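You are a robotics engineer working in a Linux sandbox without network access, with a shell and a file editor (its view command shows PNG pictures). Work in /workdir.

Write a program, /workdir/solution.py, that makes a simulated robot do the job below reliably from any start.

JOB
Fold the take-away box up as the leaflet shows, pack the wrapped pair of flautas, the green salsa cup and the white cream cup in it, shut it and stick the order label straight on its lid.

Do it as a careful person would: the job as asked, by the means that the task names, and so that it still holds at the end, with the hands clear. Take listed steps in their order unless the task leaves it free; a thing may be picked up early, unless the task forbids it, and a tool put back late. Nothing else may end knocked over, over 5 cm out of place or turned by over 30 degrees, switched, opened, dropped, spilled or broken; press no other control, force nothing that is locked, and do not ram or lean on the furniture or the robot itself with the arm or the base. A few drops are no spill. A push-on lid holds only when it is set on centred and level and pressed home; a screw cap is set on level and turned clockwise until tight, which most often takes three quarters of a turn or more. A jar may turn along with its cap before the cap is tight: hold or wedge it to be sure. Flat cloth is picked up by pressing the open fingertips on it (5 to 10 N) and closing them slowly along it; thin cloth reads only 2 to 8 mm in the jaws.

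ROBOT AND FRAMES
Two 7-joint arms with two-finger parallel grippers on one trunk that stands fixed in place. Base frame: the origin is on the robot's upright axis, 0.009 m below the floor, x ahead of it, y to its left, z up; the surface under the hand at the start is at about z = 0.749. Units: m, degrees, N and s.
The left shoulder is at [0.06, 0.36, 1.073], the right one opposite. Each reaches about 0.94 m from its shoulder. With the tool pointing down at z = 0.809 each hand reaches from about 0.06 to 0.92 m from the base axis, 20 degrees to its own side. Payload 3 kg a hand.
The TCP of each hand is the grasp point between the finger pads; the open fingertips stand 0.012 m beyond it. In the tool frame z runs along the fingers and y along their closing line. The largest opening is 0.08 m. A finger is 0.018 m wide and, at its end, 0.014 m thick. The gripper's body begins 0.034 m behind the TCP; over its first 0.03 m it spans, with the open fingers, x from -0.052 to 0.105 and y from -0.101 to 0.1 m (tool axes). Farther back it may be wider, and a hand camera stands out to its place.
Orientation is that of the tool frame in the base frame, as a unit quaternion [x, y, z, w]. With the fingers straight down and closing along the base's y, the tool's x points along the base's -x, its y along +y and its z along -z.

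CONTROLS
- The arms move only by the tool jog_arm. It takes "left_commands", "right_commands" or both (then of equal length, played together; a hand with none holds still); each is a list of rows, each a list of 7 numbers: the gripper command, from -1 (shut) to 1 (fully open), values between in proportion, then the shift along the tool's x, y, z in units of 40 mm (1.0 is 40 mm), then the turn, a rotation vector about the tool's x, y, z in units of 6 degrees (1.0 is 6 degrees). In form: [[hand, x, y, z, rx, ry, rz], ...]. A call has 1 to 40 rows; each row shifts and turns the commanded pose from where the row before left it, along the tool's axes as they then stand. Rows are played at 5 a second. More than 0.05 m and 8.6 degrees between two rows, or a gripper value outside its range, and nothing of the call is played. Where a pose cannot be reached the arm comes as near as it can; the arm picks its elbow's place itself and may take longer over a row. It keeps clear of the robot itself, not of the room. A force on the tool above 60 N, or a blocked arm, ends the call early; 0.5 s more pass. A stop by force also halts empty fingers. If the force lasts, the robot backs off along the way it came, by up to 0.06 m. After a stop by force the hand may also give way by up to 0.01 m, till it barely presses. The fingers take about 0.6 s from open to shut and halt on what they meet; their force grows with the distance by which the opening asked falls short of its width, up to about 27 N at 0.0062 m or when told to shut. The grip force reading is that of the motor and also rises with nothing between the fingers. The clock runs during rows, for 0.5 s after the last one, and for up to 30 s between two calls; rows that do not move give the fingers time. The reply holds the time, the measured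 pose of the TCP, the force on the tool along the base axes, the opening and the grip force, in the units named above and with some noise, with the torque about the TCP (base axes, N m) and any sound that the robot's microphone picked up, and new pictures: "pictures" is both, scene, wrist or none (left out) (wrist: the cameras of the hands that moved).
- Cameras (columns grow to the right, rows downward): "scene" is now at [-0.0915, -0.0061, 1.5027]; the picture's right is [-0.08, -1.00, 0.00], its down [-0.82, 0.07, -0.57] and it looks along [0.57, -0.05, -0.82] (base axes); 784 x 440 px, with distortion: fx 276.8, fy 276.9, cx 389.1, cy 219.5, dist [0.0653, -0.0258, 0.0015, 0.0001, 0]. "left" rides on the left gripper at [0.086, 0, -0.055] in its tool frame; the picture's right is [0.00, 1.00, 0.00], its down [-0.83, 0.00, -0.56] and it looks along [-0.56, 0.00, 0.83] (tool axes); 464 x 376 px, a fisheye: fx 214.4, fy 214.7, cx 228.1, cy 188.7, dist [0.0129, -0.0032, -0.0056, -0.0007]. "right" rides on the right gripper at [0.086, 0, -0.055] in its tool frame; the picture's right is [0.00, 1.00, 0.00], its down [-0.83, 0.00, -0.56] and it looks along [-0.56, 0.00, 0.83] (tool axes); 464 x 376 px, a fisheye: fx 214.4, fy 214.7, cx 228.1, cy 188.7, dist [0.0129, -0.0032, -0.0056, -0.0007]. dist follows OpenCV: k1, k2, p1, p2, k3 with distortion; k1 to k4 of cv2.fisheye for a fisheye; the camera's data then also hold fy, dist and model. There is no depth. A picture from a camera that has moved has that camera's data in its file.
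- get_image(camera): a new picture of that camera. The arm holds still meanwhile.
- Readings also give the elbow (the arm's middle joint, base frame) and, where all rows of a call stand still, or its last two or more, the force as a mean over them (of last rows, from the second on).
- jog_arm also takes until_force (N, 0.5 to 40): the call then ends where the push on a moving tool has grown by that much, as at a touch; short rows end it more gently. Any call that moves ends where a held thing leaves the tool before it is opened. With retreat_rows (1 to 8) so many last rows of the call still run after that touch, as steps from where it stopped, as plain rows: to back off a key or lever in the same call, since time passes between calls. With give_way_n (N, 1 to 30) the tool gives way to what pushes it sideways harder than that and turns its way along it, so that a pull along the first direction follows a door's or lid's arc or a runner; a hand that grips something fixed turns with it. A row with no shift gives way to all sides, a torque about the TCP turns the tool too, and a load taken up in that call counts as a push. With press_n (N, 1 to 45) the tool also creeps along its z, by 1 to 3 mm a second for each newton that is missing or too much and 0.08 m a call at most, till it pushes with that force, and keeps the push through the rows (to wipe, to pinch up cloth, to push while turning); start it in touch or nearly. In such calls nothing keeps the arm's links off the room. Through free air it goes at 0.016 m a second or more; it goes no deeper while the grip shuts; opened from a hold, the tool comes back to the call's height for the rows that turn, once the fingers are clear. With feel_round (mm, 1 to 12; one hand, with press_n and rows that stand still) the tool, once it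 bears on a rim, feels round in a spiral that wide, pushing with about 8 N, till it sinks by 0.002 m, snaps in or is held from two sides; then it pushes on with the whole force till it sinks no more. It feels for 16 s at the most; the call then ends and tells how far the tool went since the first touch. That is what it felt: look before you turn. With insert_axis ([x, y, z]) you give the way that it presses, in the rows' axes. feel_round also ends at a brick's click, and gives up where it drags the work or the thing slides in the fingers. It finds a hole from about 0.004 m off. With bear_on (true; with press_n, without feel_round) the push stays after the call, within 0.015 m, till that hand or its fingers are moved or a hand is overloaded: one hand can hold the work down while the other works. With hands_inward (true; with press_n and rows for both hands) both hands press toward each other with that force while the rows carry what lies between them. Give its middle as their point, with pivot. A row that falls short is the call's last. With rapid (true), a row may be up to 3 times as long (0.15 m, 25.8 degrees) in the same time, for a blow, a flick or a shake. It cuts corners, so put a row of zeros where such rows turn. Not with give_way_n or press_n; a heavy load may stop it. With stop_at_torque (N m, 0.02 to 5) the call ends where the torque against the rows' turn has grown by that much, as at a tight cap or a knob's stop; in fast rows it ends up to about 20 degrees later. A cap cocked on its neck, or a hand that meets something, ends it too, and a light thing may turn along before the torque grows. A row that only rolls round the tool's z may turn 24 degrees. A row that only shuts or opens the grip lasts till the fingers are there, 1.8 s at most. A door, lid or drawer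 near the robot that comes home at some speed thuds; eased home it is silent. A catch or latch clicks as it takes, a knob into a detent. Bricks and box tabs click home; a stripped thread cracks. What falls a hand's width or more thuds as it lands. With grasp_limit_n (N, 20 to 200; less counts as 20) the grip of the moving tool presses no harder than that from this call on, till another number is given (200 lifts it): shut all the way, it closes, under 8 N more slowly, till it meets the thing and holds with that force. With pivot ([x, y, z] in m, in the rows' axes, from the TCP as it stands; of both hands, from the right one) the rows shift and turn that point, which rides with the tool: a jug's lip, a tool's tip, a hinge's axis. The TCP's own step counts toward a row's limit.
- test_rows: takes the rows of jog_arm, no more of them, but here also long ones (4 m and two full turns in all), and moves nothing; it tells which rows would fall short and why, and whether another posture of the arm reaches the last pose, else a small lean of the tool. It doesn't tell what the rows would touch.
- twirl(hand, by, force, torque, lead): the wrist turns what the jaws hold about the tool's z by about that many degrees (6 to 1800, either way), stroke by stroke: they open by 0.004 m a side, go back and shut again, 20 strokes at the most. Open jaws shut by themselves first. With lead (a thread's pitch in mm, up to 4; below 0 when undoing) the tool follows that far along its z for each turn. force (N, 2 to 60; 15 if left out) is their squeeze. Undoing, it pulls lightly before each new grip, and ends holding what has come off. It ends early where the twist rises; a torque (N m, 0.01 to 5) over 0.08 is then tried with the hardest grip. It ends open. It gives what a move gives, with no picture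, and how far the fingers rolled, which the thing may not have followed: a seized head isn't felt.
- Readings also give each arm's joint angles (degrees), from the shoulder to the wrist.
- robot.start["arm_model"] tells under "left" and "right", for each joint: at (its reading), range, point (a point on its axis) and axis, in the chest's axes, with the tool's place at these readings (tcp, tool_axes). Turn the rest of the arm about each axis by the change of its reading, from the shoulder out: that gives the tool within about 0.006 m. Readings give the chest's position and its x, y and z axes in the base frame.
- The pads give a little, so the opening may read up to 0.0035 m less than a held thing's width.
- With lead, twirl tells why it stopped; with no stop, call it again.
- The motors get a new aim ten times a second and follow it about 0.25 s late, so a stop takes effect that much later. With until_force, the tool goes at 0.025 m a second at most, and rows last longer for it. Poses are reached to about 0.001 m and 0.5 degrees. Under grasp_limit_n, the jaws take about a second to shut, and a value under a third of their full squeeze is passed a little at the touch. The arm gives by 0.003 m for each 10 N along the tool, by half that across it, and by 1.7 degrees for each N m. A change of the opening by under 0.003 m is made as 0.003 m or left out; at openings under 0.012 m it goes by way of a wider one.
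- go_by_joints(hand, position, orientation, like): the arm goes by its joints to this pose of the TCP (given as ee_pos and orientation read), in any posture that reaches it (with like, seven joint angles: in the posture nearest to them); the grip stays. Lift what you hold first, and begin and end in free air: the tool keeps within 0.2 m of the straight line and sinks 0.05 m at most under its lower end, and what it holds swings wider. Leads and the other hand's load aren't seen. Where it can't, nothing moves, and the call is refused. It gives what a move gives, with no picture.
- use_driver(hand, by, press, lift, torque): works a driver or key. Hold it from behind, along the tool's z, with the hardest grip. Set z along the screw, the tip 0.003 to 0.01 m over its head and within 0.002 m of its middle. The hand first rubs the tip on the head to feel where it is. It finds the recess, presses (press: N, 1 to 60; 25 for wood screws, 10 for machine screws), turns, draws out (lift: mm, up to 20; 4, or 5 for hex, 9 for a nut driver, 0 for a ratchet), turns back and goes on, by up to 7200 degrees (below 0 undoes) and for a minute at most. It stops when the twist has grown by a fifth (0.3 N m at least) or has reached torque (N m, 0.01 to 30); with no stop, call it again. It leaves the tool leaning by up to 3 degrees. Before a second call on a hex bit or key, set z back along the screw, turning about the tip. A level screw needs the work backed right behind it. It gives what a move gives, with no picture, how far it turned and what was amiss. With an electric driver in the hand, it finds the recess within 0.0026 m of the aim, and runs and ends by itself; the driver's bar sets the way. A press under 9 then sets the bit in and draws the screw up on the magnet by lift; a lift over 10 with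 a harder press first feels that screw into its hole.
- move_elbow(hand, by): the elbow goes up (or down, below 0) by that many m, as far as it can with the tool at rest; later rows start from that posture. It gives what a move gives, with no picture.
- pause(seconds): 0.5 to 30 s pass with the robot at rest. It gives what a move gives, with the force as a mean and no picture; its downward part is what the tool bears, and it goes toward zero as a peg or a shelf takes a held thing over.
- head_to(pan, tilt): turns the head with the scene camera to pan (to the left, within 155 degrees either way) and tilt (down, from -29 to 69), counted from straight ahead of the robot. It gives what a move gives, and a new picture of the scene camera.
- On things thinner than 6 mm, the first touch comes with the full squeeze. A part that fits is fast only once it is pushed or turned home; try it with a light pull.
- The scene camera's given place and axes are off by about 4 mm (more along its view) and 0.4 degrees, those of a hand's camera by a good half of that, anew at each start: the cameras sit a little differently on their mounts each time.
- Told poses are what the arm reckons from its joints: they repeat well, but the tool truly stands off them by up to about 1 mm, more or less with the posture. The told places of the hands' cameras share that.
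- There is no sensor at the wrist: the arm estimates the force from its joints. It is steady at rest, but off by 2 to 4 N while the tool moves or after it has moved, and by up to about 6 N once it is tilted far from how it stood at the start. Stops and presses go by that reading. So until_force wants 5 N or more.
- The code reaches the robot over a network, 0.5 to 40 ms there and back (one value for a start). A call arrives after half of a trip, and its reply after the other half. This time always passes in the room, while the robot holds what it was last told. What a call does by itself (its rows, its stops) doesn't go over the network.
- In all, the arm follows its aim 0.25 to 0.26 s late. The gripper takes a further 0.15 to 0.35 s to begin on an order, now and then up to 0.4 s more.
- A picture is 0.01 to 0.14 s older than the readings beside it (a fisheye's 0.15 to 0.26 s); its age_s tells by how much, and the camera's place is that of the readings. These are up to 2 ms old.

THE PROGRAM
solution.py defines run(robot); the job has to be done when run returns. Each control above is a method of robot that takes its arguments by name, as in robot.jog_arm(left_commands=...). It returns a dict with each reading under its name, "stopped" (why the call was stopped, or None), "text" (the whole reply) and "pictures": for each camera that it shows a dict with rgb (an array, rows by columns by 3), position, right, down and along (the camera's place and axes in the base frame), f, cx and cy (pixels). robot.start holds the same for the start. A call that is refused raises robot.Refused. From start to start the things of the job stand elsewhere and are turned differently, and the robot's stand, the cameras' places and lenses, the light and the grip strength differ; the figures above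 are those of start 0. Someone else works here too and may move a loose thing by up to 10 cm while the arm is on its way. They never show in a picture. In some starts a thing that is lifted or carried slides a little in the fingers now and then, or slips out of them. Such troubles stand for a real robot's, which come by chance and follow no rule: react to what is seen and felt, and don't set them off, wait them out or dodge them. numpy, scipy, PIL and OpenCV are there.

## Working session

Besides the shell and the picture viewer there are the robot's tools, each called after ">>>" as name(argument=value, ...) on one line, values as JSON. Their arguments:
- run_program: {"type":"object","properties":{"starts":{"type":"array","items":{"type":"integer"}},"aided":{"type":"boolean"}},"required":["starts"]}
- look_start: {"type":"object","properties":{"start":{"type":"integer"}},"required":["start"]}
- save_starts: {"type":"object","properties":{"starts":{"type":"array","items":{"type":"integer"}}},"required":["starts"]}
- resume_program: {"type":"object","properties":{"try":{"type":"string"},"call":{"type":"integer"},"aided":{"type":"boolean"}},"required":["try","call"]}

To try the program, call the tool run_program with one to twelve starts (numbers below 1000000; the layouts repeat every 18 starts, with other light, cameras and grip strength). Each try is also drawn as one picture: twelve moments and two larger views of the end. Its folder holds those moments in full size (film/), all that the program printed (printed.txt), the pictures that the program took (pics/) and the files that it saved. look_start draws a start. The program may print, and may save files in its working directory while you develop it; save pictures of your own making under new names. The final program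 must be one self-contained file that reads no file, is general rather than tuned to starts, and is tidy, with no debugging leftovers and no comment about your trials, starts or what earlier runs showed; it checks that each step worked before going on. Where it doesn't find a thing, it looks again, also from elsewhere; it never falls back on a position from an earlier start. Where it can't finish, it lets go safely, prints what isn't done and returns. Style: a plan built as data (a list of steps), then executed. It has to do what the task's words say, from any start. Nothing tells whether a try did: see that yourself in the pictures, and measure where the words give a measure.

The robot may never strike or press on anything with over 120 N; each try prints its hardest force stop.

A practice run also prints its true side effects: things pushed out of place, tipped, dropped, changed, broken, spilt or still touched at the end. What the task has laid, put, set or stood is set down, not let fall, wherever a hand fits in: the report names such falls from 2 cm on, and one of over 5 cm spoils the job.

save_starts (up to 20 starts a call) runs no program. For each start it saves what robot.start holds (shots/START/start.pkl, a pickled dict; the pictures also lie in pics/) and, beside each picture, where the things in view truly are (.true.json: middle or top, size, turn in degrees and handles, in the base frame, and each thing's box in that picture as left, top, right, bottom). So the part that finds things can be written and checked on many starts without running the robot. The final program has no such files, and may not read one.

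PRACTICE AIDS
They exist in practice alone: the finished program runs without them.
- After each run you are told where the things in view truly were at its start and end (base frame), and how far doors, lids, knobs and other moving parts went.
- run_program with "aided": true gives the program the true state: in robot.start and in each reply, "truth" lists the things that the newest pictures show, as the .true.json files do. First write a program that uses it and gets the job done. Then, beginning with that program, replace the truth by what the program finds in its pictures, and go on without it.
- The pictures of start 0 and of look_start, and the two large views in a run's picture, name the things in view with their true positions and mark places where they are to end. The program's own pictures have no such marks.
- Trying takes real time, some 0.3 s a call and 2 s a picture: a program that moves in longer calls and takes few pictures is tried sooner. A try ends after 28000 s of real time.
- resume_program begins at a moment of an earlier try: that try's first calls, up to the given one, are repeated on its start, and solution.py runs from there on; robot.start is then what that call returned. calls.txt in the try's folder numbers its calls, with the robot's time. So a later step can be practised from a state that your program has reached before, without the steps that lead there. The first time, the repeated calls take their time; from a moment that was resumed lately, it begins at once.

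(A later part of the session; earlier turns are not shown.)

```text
truly, at the end (base frame, m): order label middle [0.513, -0.043, 0.797], turned -90.0 degrees; take-away box right wall top middle [0.511, -0.103, 0.798], turned to 84.5 degrees (shut 90.0, open 0.0); take-away box lid middle [0.512, -0.008, 0.796], turned to 91.5 degrees (shut 90.0, open 0.0); take-away box left wall top middle [0.511, 0.087, 0.798], turned to 83.6 degrees (shut 90.0, open 0.0); take-away box back wall middle [0.572, -0.008, 0.767], turned to 90.7 degrees (shut 90.0, open 0.0); take-away box right outer wall middle [0.511, -0.107, 0.767], turned to 89.6 degrees (shut 90.0, open 0.0); take-away box right lid wing middle [0.512, -0.095, 0.772], turned to 89.1 degrees (shut 90.0, open 0.0); take-away box right inner wall middle [0.511, -0.1, 0.768], turned to 94.8 degrees (shut 90.0, open 0.0); take-away box left inner wall middle [0.511, 0.083, 0.768], turned to 95.7 degrees (shut 90.0, open 0.0); take-away box left outer wall middle [0.511, 0.09, 0.767], turned to 89.6 degrees (shut 90.0, open 0.0); take-away box tuck flap middle [0.452, -0.008, 0.765], turned to 88.1 degrees (shut 90.0, open 0.0); take-away box front wall middle [0.449, -0.008, 0.766], turned to 89.4 degrees (shut 90.0, open 0.0); label feeder middle [0.597, -0.381, 0.771], turned -72.0 degrees; pink prep board middle [0.565, 0.366, 0.737], turned -75.0 degrees; box leaflet middle [0.983, 0.065, 0.866], turned -90.0 degrees
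truly, parts that move: take-away box right wall top turns from 90 (shut) to 0 (open) degrees: 0 at the start, 0 to 99.4 on the way, 84.5 at the end; take-away box right outer wall turns from 90 (shut) to 0 (open) degrees: 0 at the start, 0 to 90.8 on the way, 89.6 at the end; take-away box right inner wall turns from 90 (shut) to 0 (open) degrees: 0 at the start, 0 to 115.7 on the way, 94.8 at the end; take-away box right front ear turns from 90 (shut) to 0 (open) degrees: -0 at the start, -0 to 141.7 on the way, 89.5 at the end; take-away box right back ear turns from 90 (shut) to 0 (open) degrees: 0 at the start, 0 to 133.6 on the way, 89.6 at the end; take-away box front wall turns from 90 (shut) to 0 (open) degrees: 0 at the start, -14 to 90.1 on the way, 89.4 at the end; take-away box back wall turns from 90 (shut) to 0 (open) degrees: -0 at the start, -0 to 135.4 on the way, 90.7 at the end; take-away box right lid wing turns from 90 (shut) to 0 (open) degrees: 0 at the start, -0.1 to 146 on the way, 89.1 at the end
The box is folded, packed, shut and labelled.

start 122: the program ran to its end; ended at 148 s after 93 calls; force stops 0; side effects: none; picture: runs/174_start122/film.png
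truly, at the start (base frame, m): take-away box middle [0.506, -0.002, 0.741], turned -96.0 degrees; wrapped pair of flautas middle [0.502, 0.328, 0.76], turned -78.0 degrees; take-away box inside top [0.509, -0.003, 0.743], turned -96.0 degrees; green salsa cup middle [0.4, 0.346, 0.76], turned -78.0 degrees; white cream cup middle [0.415, 0.272, 0.76], turned -78.0 degrees; order label middle [0.583, -0.401, 0.815], turned -75.0 degrees; take-away box right back ear middle [0.583, -0.134, 0.741], turned to 0.0 degrees (shut 90.0, open 0.0); take-away box right outer wall middle [0.491, -0.131, 0.741], turned to 0.0 degrees (shut 90.0, open 0.0); pink prep board middle [0.447, 0.317, 0.743], turned -78.0 degrees; take-away box right wall top middle [0.487, -0.166, 0.741], turned to 0.0 degrees (shut 90.0, open 0.0); take-away box right inner wall middle [0.483, -0.2, 0.741], turned to 0.0 degrees (shut 90.0, open 0.0); take-away box back wall middle [0.598, -0.013, 0.741], turned to -0.0 degrees (shut 90.0, open 0.0); take-away box left inner wall middle [0.528, 0.196, 0.741], turned to 0.0 degrees (shut 90.0, open 0.0); take-away box right lid wing middle [0.677, -0.133, 0.741], turned to 0.0 degrees (shut 90.0, open 0.0); take-away box right front ear middle [0.401, -0.113, 0.741], turned to -0.0 degrees (shut 90.0, open 0.0); take-away box left wall top middle [0.524, 0.162, 0.741], turned to 0.0 degrees (shut 90.0, open 0.0)
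truly, at the end (base frame, m): take-away box middle [0.475, -0.017, 0.741], turned -94.0 degrees; wrapped pair of flautas middle [0.502, 0.328, 0.76], turned -78.0 degrees; take-away box inside top [0.479, -0.017, 0.743], turned -94.0 degrees; green salsa cup middle [0.4, 0.346, 0.76], turned -78.0 degrees; white cream cup middle [0.415, 0.272, 0.76], turned -78.0 degrees; order label middle [0.583, -0.401, 0.815], turned -75.0 degrees; take-away box left front ear middle [0.403, 0.11, 0.765], turned to 0.0 degrees (shut 90.0, open 0.0); take-away box front wall middle [0.394, -0.012, 0.766], turned to 51.6 degrees (shut 90.0, open 0.0); take-away box right lid wing middle [0.58, -0.135, 0.854], turned to 0.1 degrees (shut 90.0, open 0.0); take-away box right inner wall middle [0.461, -0.216, 0.742], turned to -0.1 degrees (shut 90.0, open 0.0); take-away box left outer wall middle [0.484, 0.113, 0.741], turned to 0.3 degrees (shut 90.0, open 0.0); take-away box left wall top middle [0.486, 0.147, 0.742], turned to 1.0 degrees (shut 90.0, open 0.0); take-away box right wall top middle [0.463, -0.182, 0.742], turned to 0.1 degrees (shut 90.0, open 0.0); take-away box right back ear middle [0.518, -0.124, 0.779], turned to 71.3 degrees (shut 90.0, open 0.0); take-away box left inner wall middle [0.488, 0.182, 0.743], turned to 1.1 degrees (shut 90.0, open 0.0); take-away box left lid wing middle [0.595, 0.085, 0.854], turned to 0.0 degrees (shut 90.0, open 0.0)
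truly, parts that move: take-away box right back ear turns from 90 (shut) to 0 (open) degrees: 0 at the start, 0 to 130.3 on the way, 71.3 at the end; take-away box right outer wall turns from 90 (shut) to 0 (open) degrees: 0 at the start, 0 to 0.9 on the way, 0.5 at the end; take-away box right wall top turns from 90 (shut) to 0 (open) degrees: 0 at the start, -0.2 to 0.1 on the way, 0.1 at the end; take-away box right inner wall turns from 90 (shut) to 0 (open) degrees: 0 at the start, -0.1 to 0 on the way, -0.1 at the end; take-away box back wall turns from 90 (shut) to 0 (open) degrees: -0 at the start, -0 to 135.1 on the way, 65 at the end; take-away box left inner wall turns from 90 (shut) to 0 (open) degrees: 0 at the start, 0 to 1.1 on the way, 1.1 at the end; take-away box right lid wing turns from 90 (shut) to 0 (open) degrees: 0 at the start, 0 to 0.1 on the way, 0.1 at the end; take-away box right front ear turns from 90 (shut) to 0 (open) degrees: -0 at the start, -0 to 136.8 on the way, 75.4 at the end
Trying to raise the right side: the side wall does not stay up
Not done: raise the right side, lock the right side, change hands, turn the left arm, fold the left ears, raise the left side, lock the left side, let go, hold the left wall, make room, fold the right wing, let go, hold the right wall, make room, fold the left wing, make room, fold the tuck flap, let go, pack the flautas, push the flautas to the back, pack the salsa cup, push the salsa cup aside, pack the cream cup, hold the right wall, make room, raise the lid, lower the lid, hold the box down, shut the lid, check the lid, take the label, lay the label, press the label, check the lid

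start 125: the program ran to its end; ended at 761 s after 506 calls; force stops 0; side effects: none; picture: runs/174_start125/film.png
truly, at the start (base frame, m): take-away box middle [0.583, -0.175, 0.742], turned -84.0 degrees; wrapped pair of flautas middle [0.595, 0.194, 0.762], turned -101.0 degrees; take-away box inside top [0.587, -0.175, 0.744], turned -84.0 degrees; green salsa cup middle [0.513, 0.254, 0.762], turned -101.0 degrees; white cream cup middle [0.497, 0.169, 0.762], turned -101.0 degrees; order label middle [0.576, -0.539, 0.816], turned -102.0 degrees; pink prep board middle [0.543, 0.204, 0.745], turned -101.0 degrees; take-away box right front ear middle [0.506, -0.307, 0.742], turned to -0.0 degrees (shut 90.0, open 0.0); take-away box right outer wall middle [0.598, -0.304, 0.742], turned to 0.0 degrees (shut 90.0, open 0.0); take-away box right wall top middle [0.602, -0.339, 0.742], turned to 0.0 degrees (shut 90.0, open 0.0); take-away box right inner wall middle [0.606, -0.373, 0.742], turned to 0.0 degrees (shut 90.0, open 0.0); take-away box left inner wall middle [0.561, 0.023, 0.742], turned to 0.0 degrees (shut 90.0, open 0.0); take-away box front wall middle [0.491, -0.185, 0.742], turned to 0.0 degrees (shut 90.0, open 0.0); take-away box left wall top middle [0.564, -0.011, 0.742], turned to 0.0 degrees (shut 90.0, open 0.0); take-away box right back ear middle [0.688, -0.286, 0.742], turned to 0.0 degrees (shut 90.0, open 0.0); take-away box left outer wall middle [0.568, -0.046, 0.742], turned to 0.0 degrees (shut 90.0, open 0.0)
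truly, at the end (base frame, m): order label middle [0.466, -0.071, 0.805], turned -88.0 degrees; take-away box right wall top middle [0.465, -0.13, 0.805], turned to 84.4 degrees (shut 90.0, open 0.0); take-away box lid middle [0.464, -0.034, 0.803], turned to 91.5 degrees (shut 90.0, open 0.0); take-away box left wall top middle [0.461, 0.061, 0.805], turned to 84.3 degrees (shut 90.0, open 0.0); take-away box back wall middle [0.524, -0.033, 0.774], turned to 90.7 degrees (shut 90.0, open 0.0); take-away box right outer wall middle [0.465, -0.133, 0.774], turned to 89.6 degrees (shut 90.0, open 0.0); take-away box right lid wing middle [0.466, -0.122, 0.779], turned to 89.1 degrees (shut 90.0, open 0.0); take-away box right inner wall middle [0.465, -0.126, 0.775], turned to 94.9 degrees (shut 90.0, open 0.0); take-away box left inner wall middle [0.461, 0.057, 0.775], turned to 95.0 degrees (shut 90.0, open 0.0); take-away box left outer wall middle [0.461, 0.064, 0.774], turned to 89.6 degrees (shut 90.0, open 0.0); take-away box tuck flap middle [0.404, -0.036, 0.772], turned to 88.1 degrees (shut 90.0, open 0.0); take-away box front wall middle [0.401, -0.036, 0.773], turned to 89.4 degrees (shut 90.0, open 0.0); pink prep board middle [0.544, 0.205, 0.745], turned -101.0 degrees; label feeder middle [0.602, -0.544, 0.778], turned -102.0 degrees
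truly, parts that move: take-away box right front ear turns from 90 (shut) to 0 (open) degrees: -0 at the start, -0 to 142.8 on the way, 89.5 at the end; take-away box right outer wall turns from 90 (shut) to 0 (open) degrees: 0 at the start, -0.6 to 91 on the way, 89.6 at the end; take-away box right wall top turns from 90 (shut) to 0 (open) degrees: 0 at the start, 0 to 99.2 on the way, 84.4 at the end; take-away box right inner wall turns from 90 (shut) to 0 (open) degrees: 0 at the start, 0 to 115.2 on the way, 94.9 at the end; take-away box left inner wall turns from 90 (shut) to 0 (open) degrees: 0 at the start, 0 to 113.6 on the way, 95 at the end; take-away box front wall turns from 90 (shut) to 0 (open) degrees: 0 at the start, -14.2 to 89.6 on the way, 89.4 at the end; take-away box left wall top turns from 90 (shut) to 0 (open) degrees: 0 at the start, 0 to 99.4 on the way, 84.3 at the end; take-away box right back ear turns from 90 (shut) to 0 (open) degrees: 0 at the start, 0 to 130.3 on the way, 89.6 at the end
The box is folded, packed, shut and labelled.

start 126: the program ran to its end; ended at 752 s after 510 calls; force stops 0; side effects: none; picture: runs/174_start126/film.png
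truly, at the start (base frame, m): take-away box middle [0.387, -0.082, 0.75], turned -80.0 degrees; wrapped pair of flautas middle [0.486, 0.282, 0.77], turned -81.0 degrees; take-away box inside top [0.391, -0.081, 0.752], turned -80.0 degrees; green salsa cup middle [0.379, 0.308, 0.769], turned -81.0 degrees; white cream cup middle [0.393, 0.223, 0.769], turned -81.0 degrees; order label middle [0.407, -0.47, 0.824], turned -85.0 degrees; box leaflet middle [0.822, -0.069, 0.881], turned -96.0 degrees; take-away box right lid wing middle [0.588, -0.159, 0.75], turned to 0.0 degrees (shut 90.0, open 0.0); striped tortilla cloth middle [0.624, 0.428, 0.767], its own corners [[0.728, 0.387, 0.753], [0.68, 0.469, 0.755], [0.574, 0.402, 0.756], [0.661, 0.422, 0.771]], 19% lying open; take-away box right back ear middle [0.498, -0.187, 0.75], turned to 0.0 degrees (shut 90.0, open 0.0); take-away box tuck flap middle [0.655, -0.036, 0.75], turned to -0.0 degrees (shut 90.0, open 0.0); pink prep board middle [0.428, 0.272, 0.753], turned -81.0 degrees; take-away box lid middle [0.568, -0.051, 0.75], turned to -0.0 degrees (shut 90.0, open 0.0); take-away box left lid wing middle [0.551, 0.058, 0.75], turned to 0.0 degrees (shut 90.0, open 0.0); take-away box back wall middle [0.478, -0.066, 0.75], turned to -0.0 degrees (shut 90.0, open 0.0); take-away box left back ear middle [0.456, 0.054, 0.75], turned to 0.0 degrees (shut 90.0, open 0.0)
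truly, at the end (base frame, m): order label middle [0.417, -0.017, 0.813], turned -90.0 degrees; take-away box right wall top middle [0.415, -0.075, 0.813], turned to 88.4 degrees (shut 90.0, open 0.0); take-away box lid middle [0.415, 0.02, 0.811], turned to 91.5 degrees (shut 90.0, open 0.0); take-away box left wall top middle [0.414, 0.115, 0.814], turned to 83.7 degrees (shut 90.0, open 0.0); take-away box back wall middle [0.475, 0.02, 0.782], turned to 90.7 degrees (shut 90.0, open 0.0); take-away box right outer wall middle [0.415, -0.079, 0.782], turned to 89.6 degrees (shut 90.0, open 0.0); take-away box right lid wing middle [0.416, -0.067, 0.787], turned to 89.1 degrees (shut 90.0, open 0.0); take-away box right inner wall middle [0.415, -0.071, 0.782], turned to 91.0 degrees (shut 90.0, open 0.0); take-away box left inner wall middle [0.414, 0.111, 0.783], turned to 95.6 degrees (shut 90.0, open 0.0); take-away box left outer wall middle [0.414, 0.118, 0.782], turned to 89.6 degrees (shut 90.0, open 0.0); take-away box tuck flap middle [0.356, 0.02, 0.78], turned to 88.1 degrees (shut 90.0, open 0.0); take-away box front wall middle [0.352, 0.02, 0.781], turned to 89.4 degrees (shut 90.0, open 0.0); pink prep board middle [0.428, 0.272, 0.753], turned -81.0 degrees; label feeder middle [0.433, -0.468, 0.786], turned -85.0 degrees; box leaflet middle [0.822, -0.069, 0.881], turned -96.0 degrees; striped tortilla cloth middle [0.624, 0.428, 0.767], its own corners [[0.728, 0.387, 0.753], [0.68, 0.469, 0.755], [0.574, 0.402, 0.756], [0.661, 0.422, 0.771]], 19% lying open
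truly, parts that move: take-away box right lid wing turns from 90 (shut) to 0 (open) degrees: 0 at the start, -1.4 to 147.2 on the way, 89.1 at the end; take-away box right back ear turns from 90 (shut) to 0 (open) degrees: 0 at the start, 0 to 130 on the way, 89.5 at the end; take-away box tuck flap turns from 90 (shut) to 0 (open) degrees: -0 at the start, -0 to 124.3 on the way, 88.1 at the end; take-away box lid turns from 90 (shut) to 0 (open) degrees: -0 at the start, -99.8 to 91.5 on the way, 91.5 at the end; take-away box left lid wing turns from 90 (shut) to 0 (open) degrees: 0 at the start, -3.8 to 146.8 on the way, 89.1 at the end; take-away box back wall turns from 90 (shut) to 0 (open) degrees: -0 at the start, -0 to 134.3 on the way, 90.7 at the end; take-away box left back ear turns from 90 (shut) to 0 (open) degrees: 0 at the start, -0.1 to 136.7 on the way, 89.6 at the end; take-away box left inner wall turns from 90 (shut) to 0 (open) degrees: 0 at the start, 0 to 108.3 on the way, 95.6 at the end
The box is folded, packed, shut and labelled.

start 127: the program ran to its end; ended at 750 s after 506 calls; force stops 0; side effects: none; picture: runs/174_start127/film.png
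truly, at the start (base frame, m): take-away box middle [0.5, -0.256, 0.743], turned -62.0 degrees; wrapped pair of flautas middle [0.57, 0.17, 0.762], turned -91.0 degrees; take-away box inside top [0.504, -0.255, 0.744], turned -62.0 degrees; green salsa cup middle [0.477, 0.214, 0.762], turned -91.0 degrees; white cream cup middle [0.475, 0.13, 0.762], turned -91.0 degrees; order label middle [0.431, -0.565, 0.817], turned -98.0 degrees; pink prep board middle [0.516, 0.171, 0.745], turned -91.0 degrees; take-away box right wall top middle [0.577, -0.402, 0.743], turned to 0.0 degrees (shut 90.0, open 0.0); take-away box right front ear middle [0.476, -0.407, 0.743], turned to -0.0 degrees (shut 90.0, open 0.0); take-away box right outer wall middle [0.561, -0.372, 0.743], turned to 0.0 degrees (shut 90.0, open 0.0); take-away box right inner wall middle [0.593, -0.433, 0.743], turned to 0.0 degrees (shut 90.0, open 0.0); label feeder middle [0.456, -0.568, 0.779], turned -98.0 degrees; take-away box left inner wall middle [0.408, -0.08, 0.743], turned to 0.0 degrees (shut 90.0, open 0.0); take-away box left back ear middle [0.525, -0.105, 0.743], turned to 0.0 degrees (shut 90.0, open 0.0); take-away box right back ear middle [0.638, -0.322, 0.743], turned to 0.0 degrees (shut 90.0, open 0.0); take-away box left wall top middle [0.424, -0.11, 0.743], turned to 0.0 degrees (shut 90.0, open 0.0)
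truly, at the end (base frame, m): order label middle [0.458, -0.091, 0.805], turned -88.0 degrees; take-away box right wall top middle [0.459, -0.148, 0.806], turned to 88.8 degrees (shut 90.0, open 0.0); take-away box lid middle [0.456, -0.053, 0.804], turned to 91.5 degrees (shut 90.0, open 0.0); take-away box left wall top middle [0.451, 0.042, 0.806], turned to 83.8 degrees (shut 90.0, open 0.0); take-away box back wall middle [0.516, -0.051, 0.775], turned to 90.7 degrees (shut 90.0, open 0.0); take-away box right outer wall middle [0.459, -0.152, 0.775], turned to 89.6 degrees (shut 90.0, open 0.0); take-away box right lid wing middle [0.46, -0.14, 0.78], turned to 89.1 degrees (shut 90.0, open 0.0); take-away box right inner wall middle [0.459, -0.145, 0.775], turned to 90.5 degrees (shut 90.0, open 0.0); take-away box left inner wall middle [0.452, 0.038, 0.776], turned to 95.5 degrees (shut 90.0, open 0.0); take-away box left outer wall middle [0.451, 0.045, 0.775], turned to 89.6 degrees (shut 90.0, open 0.0); take-away box tuck flap middle [0.397, -0.056, 0.773], turned to 88.1 degrees (shut 90.0, open 0.0); take-away box front wall middle [0.394, -0.056, 0.774], turned to 89.4 degrees (shut 90.0, open 0.0); pink prep board middle [0.516, 0.171, 0.745], turned -91.0 degrees; label feeder middle [0.457, -0.569, 0.779], turned -98.0 degrees
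truly, parts that move: take-away box right wall top turns from 90 (shut) to 0 (open) degrees: 0 at the start, 0 to 99.5 on the way, 88.8 at the end; take-away box right front ear turns from 90 (shut) to 0 (open) degrees: -0 at the start, -0 to 138.2 on the way, 89.5 at the end; take-away box right outer wall turns from 90 (shut) to 0 (open) degrees: 0 at the start, 0 to 90.7 on the way, 89.6 at the end; take-away box right inner wall turns from 90 (shut) to 0 (open) degrees: 0 at the start, 0 to 109.3 on the way, 90.5 at the end; take-away box left inner wall turns from 90 (shut) to 0 (open) degrees: 0 at the start, 0 to 112.6 on the way, 95.5 at the end; take-away box left back ear turns from 90 (shut) to 0 (open) degrees: 0 at the start, 0 to 136.3 on the way, 89.6 at the end; take-away box right back ear turns from 90 (shut) to 0 (open) degrees: 0 at the start, 0 to 132.2 on the way, 89.5 at the end; take-away box left wall top turns from 90 (shut) to 0 (open) degrees: 0 at the start, 0 to 99.1 on the way, 83.8 at the end
The box is folded, packed, shut and labelled.

start 128: the program ran to its end; ended at 749 s after 503 calls; force stops 0; side effects: none; picture: runs/174_start128/film.png
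truly, at the start (base frame, m): take-away box middle [0.484, -0.249, 0.751], turned -120.0 degrees; wrapped pair of flautas middle [0.453, 0.158, 0.77], turned 64.0 degrees; take-away box inside top [0.487, -0.251, 0.753], turned -120.0 degrees; green salsa cup middle [0.526, 0.074, 0.769], turned 64.0 degrees; white cream cup middle [0.563, 0.151, 0.769], turned 64.0 degrees; order label middle [0.526, -0.589, 0.825], turned -68.0 degrees; pink prep board middle [0.506, 0.132, 0.754], turned 64.0 degrees; take-away box right outer wall middle [0.418, -0.361, 0.751], turned to 0.0 degrees (shut 90.0, open 0.0); take-away box right back ear middle [0.501, -0.401, 0.751], turned to 0.0 degrees (shut 90.0, open 0.0); take-away box back wall middle [0.564, -0.296, 0.751], turned to -0.0 degrees (shut 90.0, open 0.0); take-away box right wall top middle [0.4, -0.391, 0.751], turned to 0.0 degrees (shut 90.0, open 0.0); take-away box right front ear middle [0.343, -0.308, 0.751], turned to -0.0 degrees (shut 90.0, open 0.0); take-away box front wall middle [0.404, -0.202, 0.751], turned to 0.0 degrees (shut 90.0, open 0.0); take-away box left front ear middle [0.467, -0.097, 0.751], turned to -0.0 degrees (shut 90.0, open 0.0); take-away box right inner wall middle [0.383, -0.42, 0.751], turned to 0.0 degrees (shut 90.0, open 0.0); take-away box left inner wall middle [0.585, -0.077, 0.751], turned to 0.0 degrees (shut 90.0, open 0.0)
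truly, at the end (base frame, m): order label middle [0.464, -0.163, 0.814], turned -88.0 degrees; take-away box right wall top middle [0.462, -0.223, 0.815], turned to 87.9 degrees (shut 90.0, open 0.0); take-away box lid middle [0.461, -0.128, 0.812], turned to 91.5 degrees (shut 90.0, open 0.0); take-away box left wall top middle [0.457, -0.033, 0.815], turned to 84.0 degrees (shut 90.0, open 0.0); take-away box back wall middle [0.521, -0.126, 0.783], turned to 90.7 degrees (shut 90.0, open 0.0); take-away box right outer wall middle [0.463, -0.226, 0.783], turned to 89.6 degrees (shut 90.0, open 0.0); take-away box right lid wing middle [0.463, -0.215, 0.789], turned to 89.1 degrees (shut 90.0, open 0.0); take-away box right inner wall middle [0.462, -0.219, 0.784], turned to 91.4 degrees (shut 90.0, open 0.0); take-away box left lid wing middle [0.458, -0.041, 0.789], turned to 89.1 degrees (shut 90.0, open 0.0); take-away box left inner wall middle [0.457, -0.037, 0.784], turned to 95.3 degrees (shut 90.0, open 0.0); take-away box left outer wall middle [0.457, -0.029, 0.783], turned to 89.6 degrees (shut 90.0, open 0.0); take-away box front wall middle [0.398, -0.13, 0.783], turned to 89.4 degrees (shut 90.0, open 0.0); pink prep board middle [0.507, 0.132, 0.754], turned 64.0 degrees; label feeder middle [0.55, -0.579, 0.787], turned -68.0 degrees; box leaflet middle [0.913, -0.268, 0.883], turned -96.0 degrees
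truly, parts that move: take-away box right outer wall turns from 90 (shut) to 0 (open) degrees: 0 at the start, 0 to 90.8 on the way, 89.6 at the end; take-away box right back ear turns from 90 (shut) to 0 (open) degrees: 0 at the start, 0 to 131.2 on the way, 89.5 at the end; take-away box back wall turns from 90 (shut) to 0 (open) degrees: -0 at the start, -0 to 134.9 on the way, 90.7 at the end; take-away box right wall top turns from 90 (shut) to 0 (open) degrees: 0 at the start, 0 to 99.4 on the way, 87.9 at the end; take-away box right front ear turns from 90 (shut) to 0 (open) degrees: -0 at the start, -0.2 to 139.8 on the way, 89.5 at the end; take-away box front wall turns from 90 (shut) to 0 (open) degrees: 0 at the start, -13.6 to 89.6 on the way, 89.4 at the end; take-away box left front ear turns from 90 (shut) to 0 (open) degrees: -0 at the start, -0 to 139.2 on the way, 89.5 at the end; take-away box right inner wall turns from 90 (shut) to 0 (open) degrees: 0 at the start, 0 to 110.2 on the way, 91.4 at the end
The box is folded, packed, shut and labelled.

start 129: the program ran to its end; ended at 776 s after 511 calls; force stops 0; side effects: none; picture: runs/174_start129/film.png
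truly, at the start (base frame, m): take-away box middle [0.405, -0.004, 0.738], turned -112.0 degrees; wrapped pair of flautas middle [0.313, 0.335, 0.758], turned 85.0 degrees; take-away box inside top [0.408, -0.006, 0.74], turned -112.0 degrees; green salsa cup middle [0.408, 0.286, 0.757], turned 85.0 degrees; white cream cup middle [0.415, 0.367, 0.757], turned 85.0 degrees; order label middle [0.51, -0.446, 0.812], turned -47.0 degrees; take-away box back wall middle [0.491, -0.039, 0.738], turned to -0.0 degrees (shut 90.0, open 0.0); take-away box lid middle [0.576, -0.073, 0.738], turned to -0.0 degrees (shut 90.0, open 0.0); take-away box right back ear middle [0.444, -0.152, 0.738], turned to 0.0 degrees (shut 90.0, open 0.0); take-away box right lid wing middle [0.535, -0.176, 0.738], turned to 0.0 degrees (shut 90.0, open 0.0); take-away box right outer wall middle [0.356, -0.125, 0.738], turned to 0.0 degrees (shut 90.0, open 0.0); take-away box left back ear middle [0.535, 0.075, 0.738], turned to 0.0 degrees (shut 90.0, open 0.0); take-away box left lid wing middle [0.618, 0.029, 0.738], turned to 0.0 degrees (shut 90.0, open 0.0); take-away box right wall top middle [0.343, -0.157, 0.738], turned to 0.0 degrees (shut 90.0, open 0.0); take-away box left outer wall middle [0.453, 0.117, 0.738], turned to 0.0 degrees (shut 90.0, open 0.0); take-away box tuck flap middle [0.657, -0.106, 0.738], turned to -0.0 degrees (shut 90.0, open 0.0)
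truly, at the end (base frame, m): order label middle [0.454, -0.024, 0.801], turned -89.0 degrees; take-away box right wall top middle [0.454, -0.082, 0.801], turned to 87.8 degrees (shut 90.0, open 0.0); take-away box lid middle [0.453, 0.013, 0.799], turned to 91.5 degrees (shut 90.0, open 0.0); take-away box left wall top middle [0.449, 0.108, 0.801], turned to 85.9 degrees (shut 90.0, open 0.0); take-away box back wall middle [0.513, 0.015, 0.77], turned to 90.7 degrees (shut 90.0, open 0.0); take-away box right outer wall middle [0.455, -0.085, 0.77], turned to 89.6 degrees (shut 90.0, open 0.0); take-away box right lid wing middle [0.455, -0.074, 0.775], turned to 89.1 degrees (shut 90.0, open 0.0); take-away box right inner wall middle [0.454, -0.078, 0.77], turned to 91.5 degrees (shut 90.0, open 0.0); take-away box left inner wall middle [0.449, 0.105, 0.771], turned to 93.4 degrees (shut 90.0, open 0.0); take-away box left outer wall middle [0.449, 0.112, 0.77], turned to 89.6 degrees (shut 90.0, open 0.0); take-away box tuck flap middle [0.393, 0.012, 0.768], turned to 88.1 degrees (shut 90.0, open 0.0); take-away box front wall middle [0.39, 0.011, 0.769], turned to 89.4 degrees (shut 90.0, open 0.0); label feeder middle [0.529, -0.428, 0.774], turned -47.0 degrees; box leaflet middle [0.871, 0.044, 0.869], turned -70.0 degrees; pink prep board middle [0.37, 0.33, 0.741], turned 85.0 degrees
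truly, parts that move: take-away box back wall turns from 90 (shut) to 0 (open) degrees: -0 at the start, -0 to 134.7 on the way, 90.7 at the end; take-away box lid turns from 90 (shut) to 0 (open) degrees: -0 at the start, -100.4 to 91.5 on the way, 91.5 at the end; take-away box right back ear turns from 90 (shut) to 0 (open) degrees: 0 at the start, 0 to 131.1 on the way, 89.5 at the end; take-away box right lid wing turns from 90 (shut) to 0 (open) degrees: 0 at the start, -0.1 to 145.3 on the way, 89.1 at the end; take-away box right outer wall turns from 90 (shut) to 0 (open) degrees: 0 at the start, -0.1 to 91 on the way, 89.6 at the end; take-away box left back ear turns from 90 (shut) to 0 (open) degrees: 0 at the start, -0.1 to 133.8 on the way, 89.5 at the end; take-away box left lid wing turns from 90 (shut) to 0 (open) degrees: 0 at the start, -4 to 143.9 on the way, 89.1 at the end; take-away box right wall top turns from 90 (shut) to 0 (open) degrees: 0 at the start, 0 to 99.4 on the way, 87.8 at the end
The box is folded, packed, shut and labelled.
```

View /workdir/runs/174_start122/film.png

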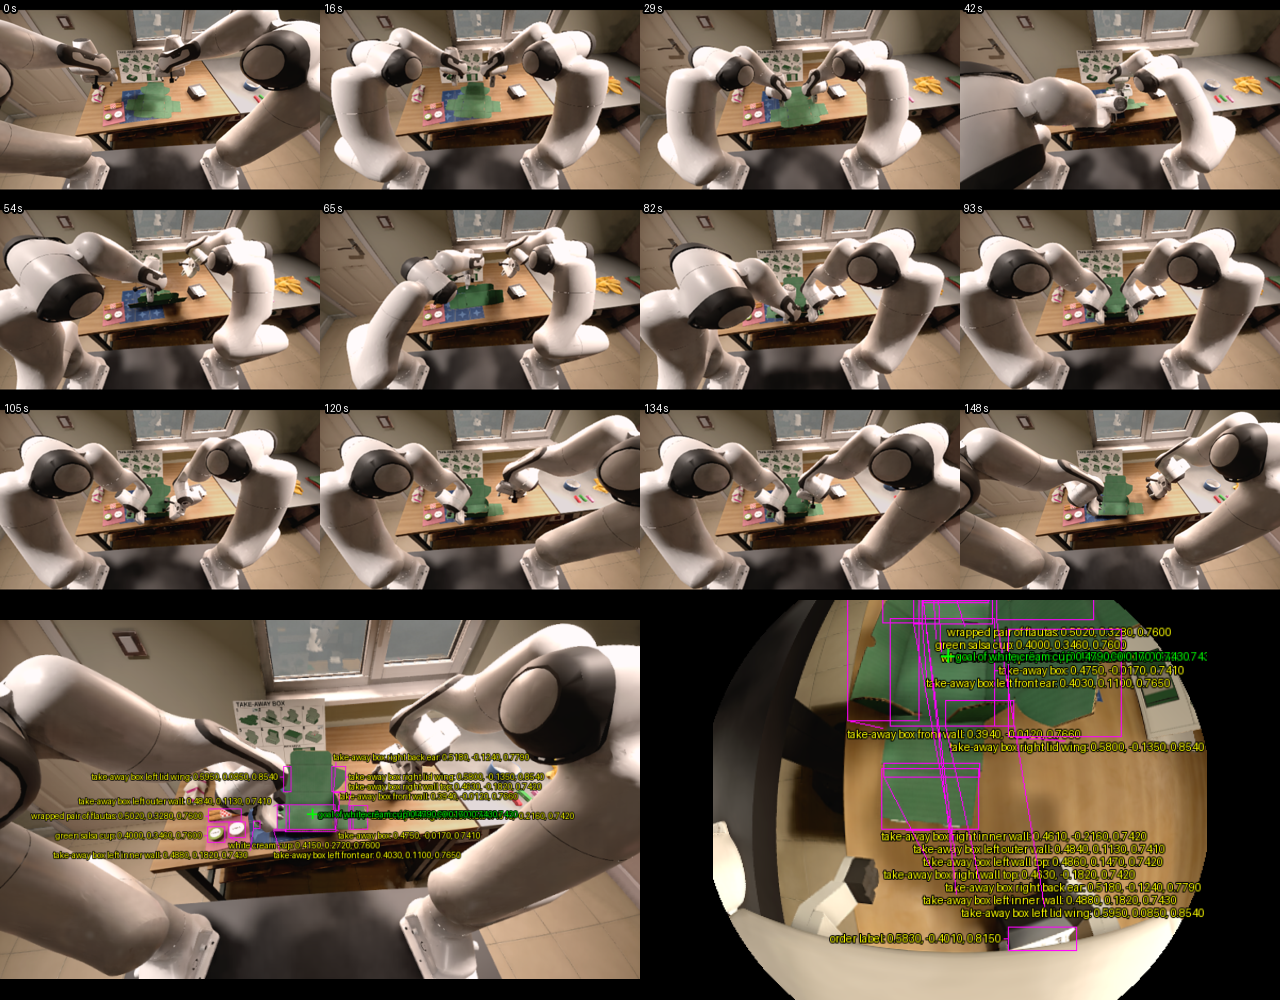

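```bash
cd /workdir && sed -n '/def slide_to_edge/,/def clamp/p' src/g_job.py; tail -n 40 runs/174_start122/calls.txt | tr '\n' ';'; ls runs/174_start122/pics/*.png | tail -8
```

```text
    def slide_to_edge(self):
        """The hands, set into notches of the blank, slide it till its front wall overhangs the table."""
        def corners(*poses):
            return {side: [(in_corner(-side, *pose) if turned_right else in_gap(*pose)).but((0, 0, lift[side]))
                           for pose in poses] for side in NAME}

        eyes, lift = self.eyes, dict.fromkeys(NAME, 0.0)
        turned_right = eyes.box.yaw < -12
        self.move(corners((130, 10)))
        self.see_box(NAME)
        for _ in range(4):
            self.move(corners((25, 10)))
            if self.see_box(NAME) < 5:
                break
            self.gauge_views = []
        self.move(corners((7, 10)), speed=60)
        need(self.move(corners((-10, 10)), speed=10, until_force=6), 'the table was not felt')
        self.move({side: [self.here(side).but((0, 0, -1.5))] for side in NAME}, wait=1)
        touch = {side: self.arms.measured(side).at((-9, 0, 0))[2] for side in NAME}
        eyes.box.origin[2] = table = np.mean(list(touch.values()))
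        if self.gauge_views:
            eyes.gauge(self.gauge_views, 0.2)
        self.gauge_views, eyes.box.origin[2] = [], table
        lift = {side: touch[side] - table for side in NAME}
        self.move(corners((0.5, 10), (0.5, 1)), speed=30)

        goal = eyes.box
        for _ in range(3):
            goal = self.roomy_place(goal.origin[0] + 102 - self.edge.from_base(goal.origin)[0], FLAP_SWEEP, FLAP_SWEEP)
        goal.yaw, self.work_x = self.edge.yaw, np.clip(450, goal.origin[0] + 5, goal.origin[0] + 95)
        way = np.linspace([*eyes.box.origin, eyes.box.yaw], [*goal.origin, goal.yaw], 11)[1:]
        self.arms.move({side: [Frame(*pose).aim(aims[0].on(side)) for pose in way]
                        for side, aims in corners((0.5, 1)).items()}, speed=50)
        eyes.box = goal
        self.move(corners((1, 6), (130, 6)), speed=100)
        self.see_box(NAME)
        miss = *goal.from_base(eyes.box.origin)[:2], eyes.box.yaw - goal.yaw
        need(np.all(np.abs(miss) < (8, 16, 4)), 'the flat box did not follow to the table edge')

    def take_front_wall(self):
        left, right = self.hand(LEFT), self.hand(RIGHT)
        clear = under_front_edge(0, 10, radius=192)
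        self.move({RIGHT: [ON_BACK_WALL.but((0, -60, 100)), ON_BACK_WALL.but((0, 0, 10))],
                   LEFT: [upright(-60, -130, 110, 80, 90), clear.but((0, 0, 30))]})
        right(ON_BACK_WALL.but((0, 0, -7)), speed=30)
        left(clear, under_front_edge(0, 10), speed=40)
        left(*[under_front_edge(*pose) for pose in ((2, 16), (5, 25), (10, 35), (20, 38, 4), (30, 38, 7.5), (42, 36, 10))],
             speed=100)
        left(round_front_wall(54, 54, 80), speed=80)
        self.pinch(LEFT, round_front_wall(54, 54), 'the front wall')
        self.holder = LEFT
        right(ON_BACK_WALL.but((0, 0, 10)), ON_BACK_WALL.but((60, -200, 160)))

    def bend_back_wall(self):
        """Tips the floor over the back crease, while the right hand keeps the blank's far end from sliding away."""
        def held(tilt, slope, up=0, share=1.0):
            return round_front_wall(tilt, slope).but((-share * nearer, 0, up))

        def pin(z, v=-62):
            return Aim((275 - nearer, v, z), rx(35) @ rz(-90), 0, (-9, 0, 0))

        left, right = self.hand(LEFT), self.hand(RIGHT)
        ahead, across = self.eyes.box.to_base((275, 37, 0))[:2] - SHOULDER[LEFT]
        nearer = np.clip(ahead - np.sqrt(max(730 ** 2 - across ** 2, 0)), 0, 125)  # keeps the wrist within reach
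        self.stand_by(RIGHT, pin(130, -260))
        left(held(58, 68, 18, 0), held(67, 84, 18), held(72, 98, 5), speed=130)
        right(pin(70), pin(12), speed=180)
        right(pin(-1), speed=25)
        left(held(85, 100, 3), held(100, 108, 3), held(114, 116, 2), speed=80)
        right(pin(60), pin(130, -260), speed=180)
        left(held(124, 118, 1), held(136, 120), speed=80, wait=10)
        self.arms.move({RIGHT: [looking_at(RIGHT, self.eyes.box.to_base((60, -360, 0)), self.eyes.box.origin[2] + 200)]})
        left(held(115, 100, 2), held(95, 81, 3), held(75, 62, 2), held(60, 54, 1), speed=130)
        # A steep floor locks on the table when it is pushed, so it is lowered before it slides back.
        left(*[held(*pose) for pose in ((48, 58, 1), (36, 64, 1), (27, 69, 2),
                                        (20, 73, 4, 0), (10, 80, 3, 0), (0, 90, 4, 0))], speed=100)
        self.eyes.box = self.roomy_place(self.work_x, FLAT_FLAP, WALL_WORK)
        self.move({LEFT: [held(0, 90, 4, 0)], RIGHT: [ASIDE]}, speed=120)
        self.holds(LEFT, 1.5, 5, 'the front wall')
        self.eyes.creases.update(front=90, back=60)
        self.see_box([RIGHT], 'back')
        need(self.eyes.creases['back'] > 45, 'the back wall does not stay up')

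    def hold_front_wall(self):
        """The right hand keeps the wall up while the left one grips anew, leaning out of the way."""
        left, right, grip = self.hand(LEFT), self.hand(RIGHT), HOLDS[RIGHT][0]
        helping = round_front_wall(0, 90, 30, v=-80, out=30)
        right(helping.but(back=70))
        right(helping, speed=80)
        self.pinch(RIGHT, helping, 'the front wall')
        left(self.here(LEFT).but(opening=14), wait=2)
        left(grip.but(opening=14))
        self.pinch(LEFT, grip.but((0, 0, 1)), 'the front wall')
        right(helping, wait=3)
        self.move({RIGHT: [helping.but(back=70), ASIDE], LEFT: [grip.but((0, 0, -1))]})
        self.arms.untwist(RIGHT)
        self.see_box([RIGHT], 'back')

    # ---- the sides

    def fold_ears(self, side):
        hand = self.hand(side)
        hand(at_ear(-88, -145, 140, 35), at_ear(-88, -135, 90, 35))
        hand(at_ear(-88, -135, 38, 35), speed=80)
        hand(at_ear(-55, -127, 38, 40), at_ear(-32, -106, 38, 40), at_ear(-28, -80, 38, 45, 0, -10), speed=100)
        hand(at_ear(-28, -135, 38, 45), at_ear(-10, -170, 45, 30, 80), at_ear(108, -165, 45, 35, 80, 0, 40), speed=150)
        hand(at_ear(108, -136, 36, 35, 80, 0, 40), speed=100)
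        hand(at_ear(55, -128, 38, 40, 80, 5, 40), at_ear(36, -108, 38, 48, 80, 10, 40), speed=100)
        hand(at_ear(25, -106, 38, 52, 50, 0, 25), wait=2)
        hand(at_ear(25, -68, 33, 57, 50, 0, 25), speed=60, wait=12)
        hand(at_ear(25, -135, 38, 45, 50, 0, 25), speed=60)
        self.stand_by(side, at_ear(-10, -180, 70, 40, 80), ASIDE)
        ears = [f'{NAME[side]} front ear', f'{NAME[side]} back ear']
        self.eyes.creases.update(dict.fromkeys(ears, 75))
        self.see_box([side], 'back', *ears)
        need(all(self.eyes.creases[ear] > 45 for ear in ears), 'an ear does not stay in')

    def raise_side(self, side):
        """The other hand tilts the box, so that this one gets round the flat side flap and bends it up."""
        def tilted(aim):
            return aim.turned(rx(-tilt), (0, edge, 0))

        hand, (_, edge, tilt) = self.hand(side), HOLDS[side]
        grip = self.here(-side)
        self.hand(-side)(tilted(grip.on(LEFT)).on(LEFT), speed=60)
        hand(tilted(astride_side(-245, 40, 37)), tilted(astride_side(-245, -16, 37)), speed=160)
        hand(*map(tilted, (astride_side(-217, -14, 40), astride_side(-214, 0, 42),
                           round_side_flap(12, 25, 46, 50), round_side_flap(14, 30, 46))), speed=70)
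        hand(tilted(round_side_flap(14, 30)), wait=2)
        self.move({side: [round_side_flap(40, 20)], -side: [grip]}, speed=60)
        hand(round_side_flap(58, 12), round_side_flap(75, 8), round_side_flap(90, 3), speed=80, wait=6)
        hand(astride_side(-100, 100, 25), speed=35)
        hand(astride_side(-72, 96, 45), astride_side(-60, 82, 55), speed=80, wait=6)
        hand(astride_side(-150, 110, 55), *CLEAR_OF_SIDE[side], speed=150)
        outer, top = f'{NAME[side]} outer', f'{NAME[side]} top'
        self.eyes.creases.update({outer: 50, top: 35})
        self.box_moved([side], 'back', outer, top)
        need(self.eyes.creases[outer] > 25, 'the side wall does not stay up')

    def lock_first_side(self):
        """The far finger pulls the back wall upright; the side wall, pressed against its edge, keeps it so."""
        hand = self.hand(RIGHT)
        hand(at_side_wall(20, -200, 66, 39, 80), at_side_wall(20, -170, 28, 46, 80), speed=80)
        hand(at_side_wall(20, -142, 29, 52, 80, 3), at_side_wall(20, -128, 41, 59, 80, 6),
             at_side_wall(20, -103, 49, 66, 80, 11), at_side_wall(-18, -102, 50, 66, 80, 10), speed=60)
        hand(at_side_wall(-19, -91, 50, 66, 80, 4), at_side_wall(-18, -93, 50, 60, 80, -9), speed=20)
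        hand(at_side_wall(-18, -93, 50, 50, 46, -9), speed=30, ease=True, wait=1)
        hand(at_side_wall(-18, -93, 50, 45, 46, -10, 40), astride_side(-93, 50, 45), speed=40)
        self.arms.lift_elbow(RIGHT, 32)
        hand(astride_side(-93, 50, 28), astride_side(-93, 49, 12), astride_side(-93, 46, 2), speed=40)
        self.seat_tabs(RIGHT, -93.5)

    def lock_second_side(self):
        """The right hand holds the finished side till this one stands upright between the left jaws."""
        hand, other, grip = self.hand(LEFT), self.hand(RIGHT), self.here(RIGHT)
        hand(astride_side(-250, 58, 25), astride_side(-200, 58, 32), astride_side(-160, 58, 45), speed=80)
        hand(astride_side(-130, 50, 45), astride_side(-100, 50, 45), astride_side(-100, 37, 38), speed=40)
        other(grip.but(opening=36), wait=3)
        other(Aim((-20, -100, 75), rx(15), 36), ASIDE, speed=100)
        self.holder = None
        hand(astride_side(-100, 38, 20), speed=30)
        self.seat_tabs(LEFT, -100)

    def seat_tabs(self, side, v):
        """Folds the inner wall down against the outer one and presses its tabs into the floor."""
        def pads(lean, width, z=28):
            return astride_side(v + 18 * sin(lean), z, lean, width)

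        def push(aim, by):
            """The arm pushes the harder, the farther its aim lies below the hand."""
            height = self.arms.measured(side).place[2] - self.eyes.box.origin[2]
            hand(aim.but((0, 0, height - by - aim.place[2])), speed=25, wait=2)

        hand, locked = self.hand(side), self.arms.clicks + 2
        tight, loose = pads(-3.5, 10, 12).but(opening=8), pads(-2, 12).but(opening=13)
        hand(astride_side(v, 36, 3, 42), pads(0, 29, 25), speed=25, ease=True)
        for _ in range(3):
            # The tabs catch on the floor; the hand's turn back toward upright lifts them over it.
            hand(pads(-4, 28, 27), pads(-8, 27), pads(-8, 17), speed=15, ease=True, wait=1)
            hand(pads(-8, 13).but(opening=8), wait=3)
            hand(*[pads(*pose).but(opening=8) for pose in ((-6.5, 12), (-5, 11), (-3.5, 10))], wait=3)
            if self.arms.width(side) > 10.5:
                hand(*[pads(lean, 10).but(opening=8) for lean in (-1, 2, 5, 5, 1, -3.5)], wait=2)
            if self.arms.width(side) < 11:
                hand(tight, speed=15, wait=1)
                push(tight, 13)
                # A second push, with a looser pinch, seats the tabs. The fingers open only under a light load.
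                light = 5 if self.arms.clicks < locked else 0
                for aim, by in ((tight, light), (loose, light), (loose, 9), (loose, 0)):
                    push(aim, by)
            hand(pads(0, 24, 25), speed=30, ease=True, wait=1)
            if self.arms.clicks >= locked:
                break
        need(self.arms.clicks >= locked, f'the {NAME[side]} tabs did not click in')
        self.eyes.creases.update({f'{NAME[side]} {part}': 90 for part in ('front ear', 'back ear', 'outer', 'top', 'inner')},
                                 back=89)

    def change_hands(self):
        left, right, grip = self.hand(LEFT), self.hand(RIGHT), HOLDS[LEFT][0]
        along = self.here(RIGHT).place[0] - grip.place[0]
        right(grip.but((along, 0, 0), opening=20), grip.but(opening=20), speed=60)
        right(grip, wait=3)
        self.holds(RIGHT, 7, 12, 'the side wall')
        self.holder, free = RIGHT, self.here(LEFT).but(opening=50)
        left(free, wait=2)
        left(free.but(back=70), free.but((0, -50, 20), back=70))
        self.eyes.box = self.roomy_place(self.work_x, OVER_BOARD, WALL_GRIP)
        right(grip, speed=60)
        self.holds(RIGHT, 7, 12, 'the side wall')

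    def turn_left_arm(self):
        """Brings the free arm into the posture in which it reaches in from the side."""
        self.arms.lift_elbow(LEFT, 90)
        self.arms.settle_arm(LEFT, self.eyes.box.aim(at_ear(-88, -145, 140, 35).on(LEFT)), [10, 0, 8, 155, 90, 30, 15])
        self.see_box([LEFT], 'lid')

    # ---- the lid

    def clamp(self, side):
54 80.8 s jog_arm;55 82.3 s jog_arm;56 84.3 s jog_arm;57 85.2 s jog_arm;58 85.9 s jog_arm;59 87.5 s jog_arm;60 89.0 s jog_arm;61 90.5 s jog_arm;62 91.9 s jog_arm;63 92.7 s jog_arm;64 94.2 s jog_arm;65 97.5 s jog_arm;66 98.6 s pause;67 98.6 s get_image;68 102.1 s jog_arm;69 103.4 s jog_arm;70 105.1 s jog_arm;71 107.1 s jog_arm;72 108.0 s jog_arm;73 109.5 s jog_arm;74 110.9 s jog_arm;75 114.6 s jog_arm;76 116.3 s jog_arm;77 119.7 s jog_arm;78 120.7 s pause;79 120.7 s get_image;80 123.0 s jog_arm;81 124.1 s jog_arm;82 126.8 s jog_arm;83 128.0 s jog_arm;84 129.5 s jog_arm;85 132.4 s jog_arm;86 133.6 s jog_arm;87 136.3 s jog_arm;88 140.4 s jog_arm;89 141.4 s pause;90 141.5 s get_image;91 144.2 s jog_arm;92 146.5 s jog_arm;93 148.1 s jog_arm;runs/174_start122/pics/021_left.png
runs/174_start122/pics/022_right.png
runs/174_start122/pics/032_left.png
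runs/174_start122/pics/033_right.png
runs/174_start122/pics/065_right.png
runs/174_start122/pics/083_right.png
runs/174_start122/pics/098_right.png
runs/174_start122/pics/112_right.png
```

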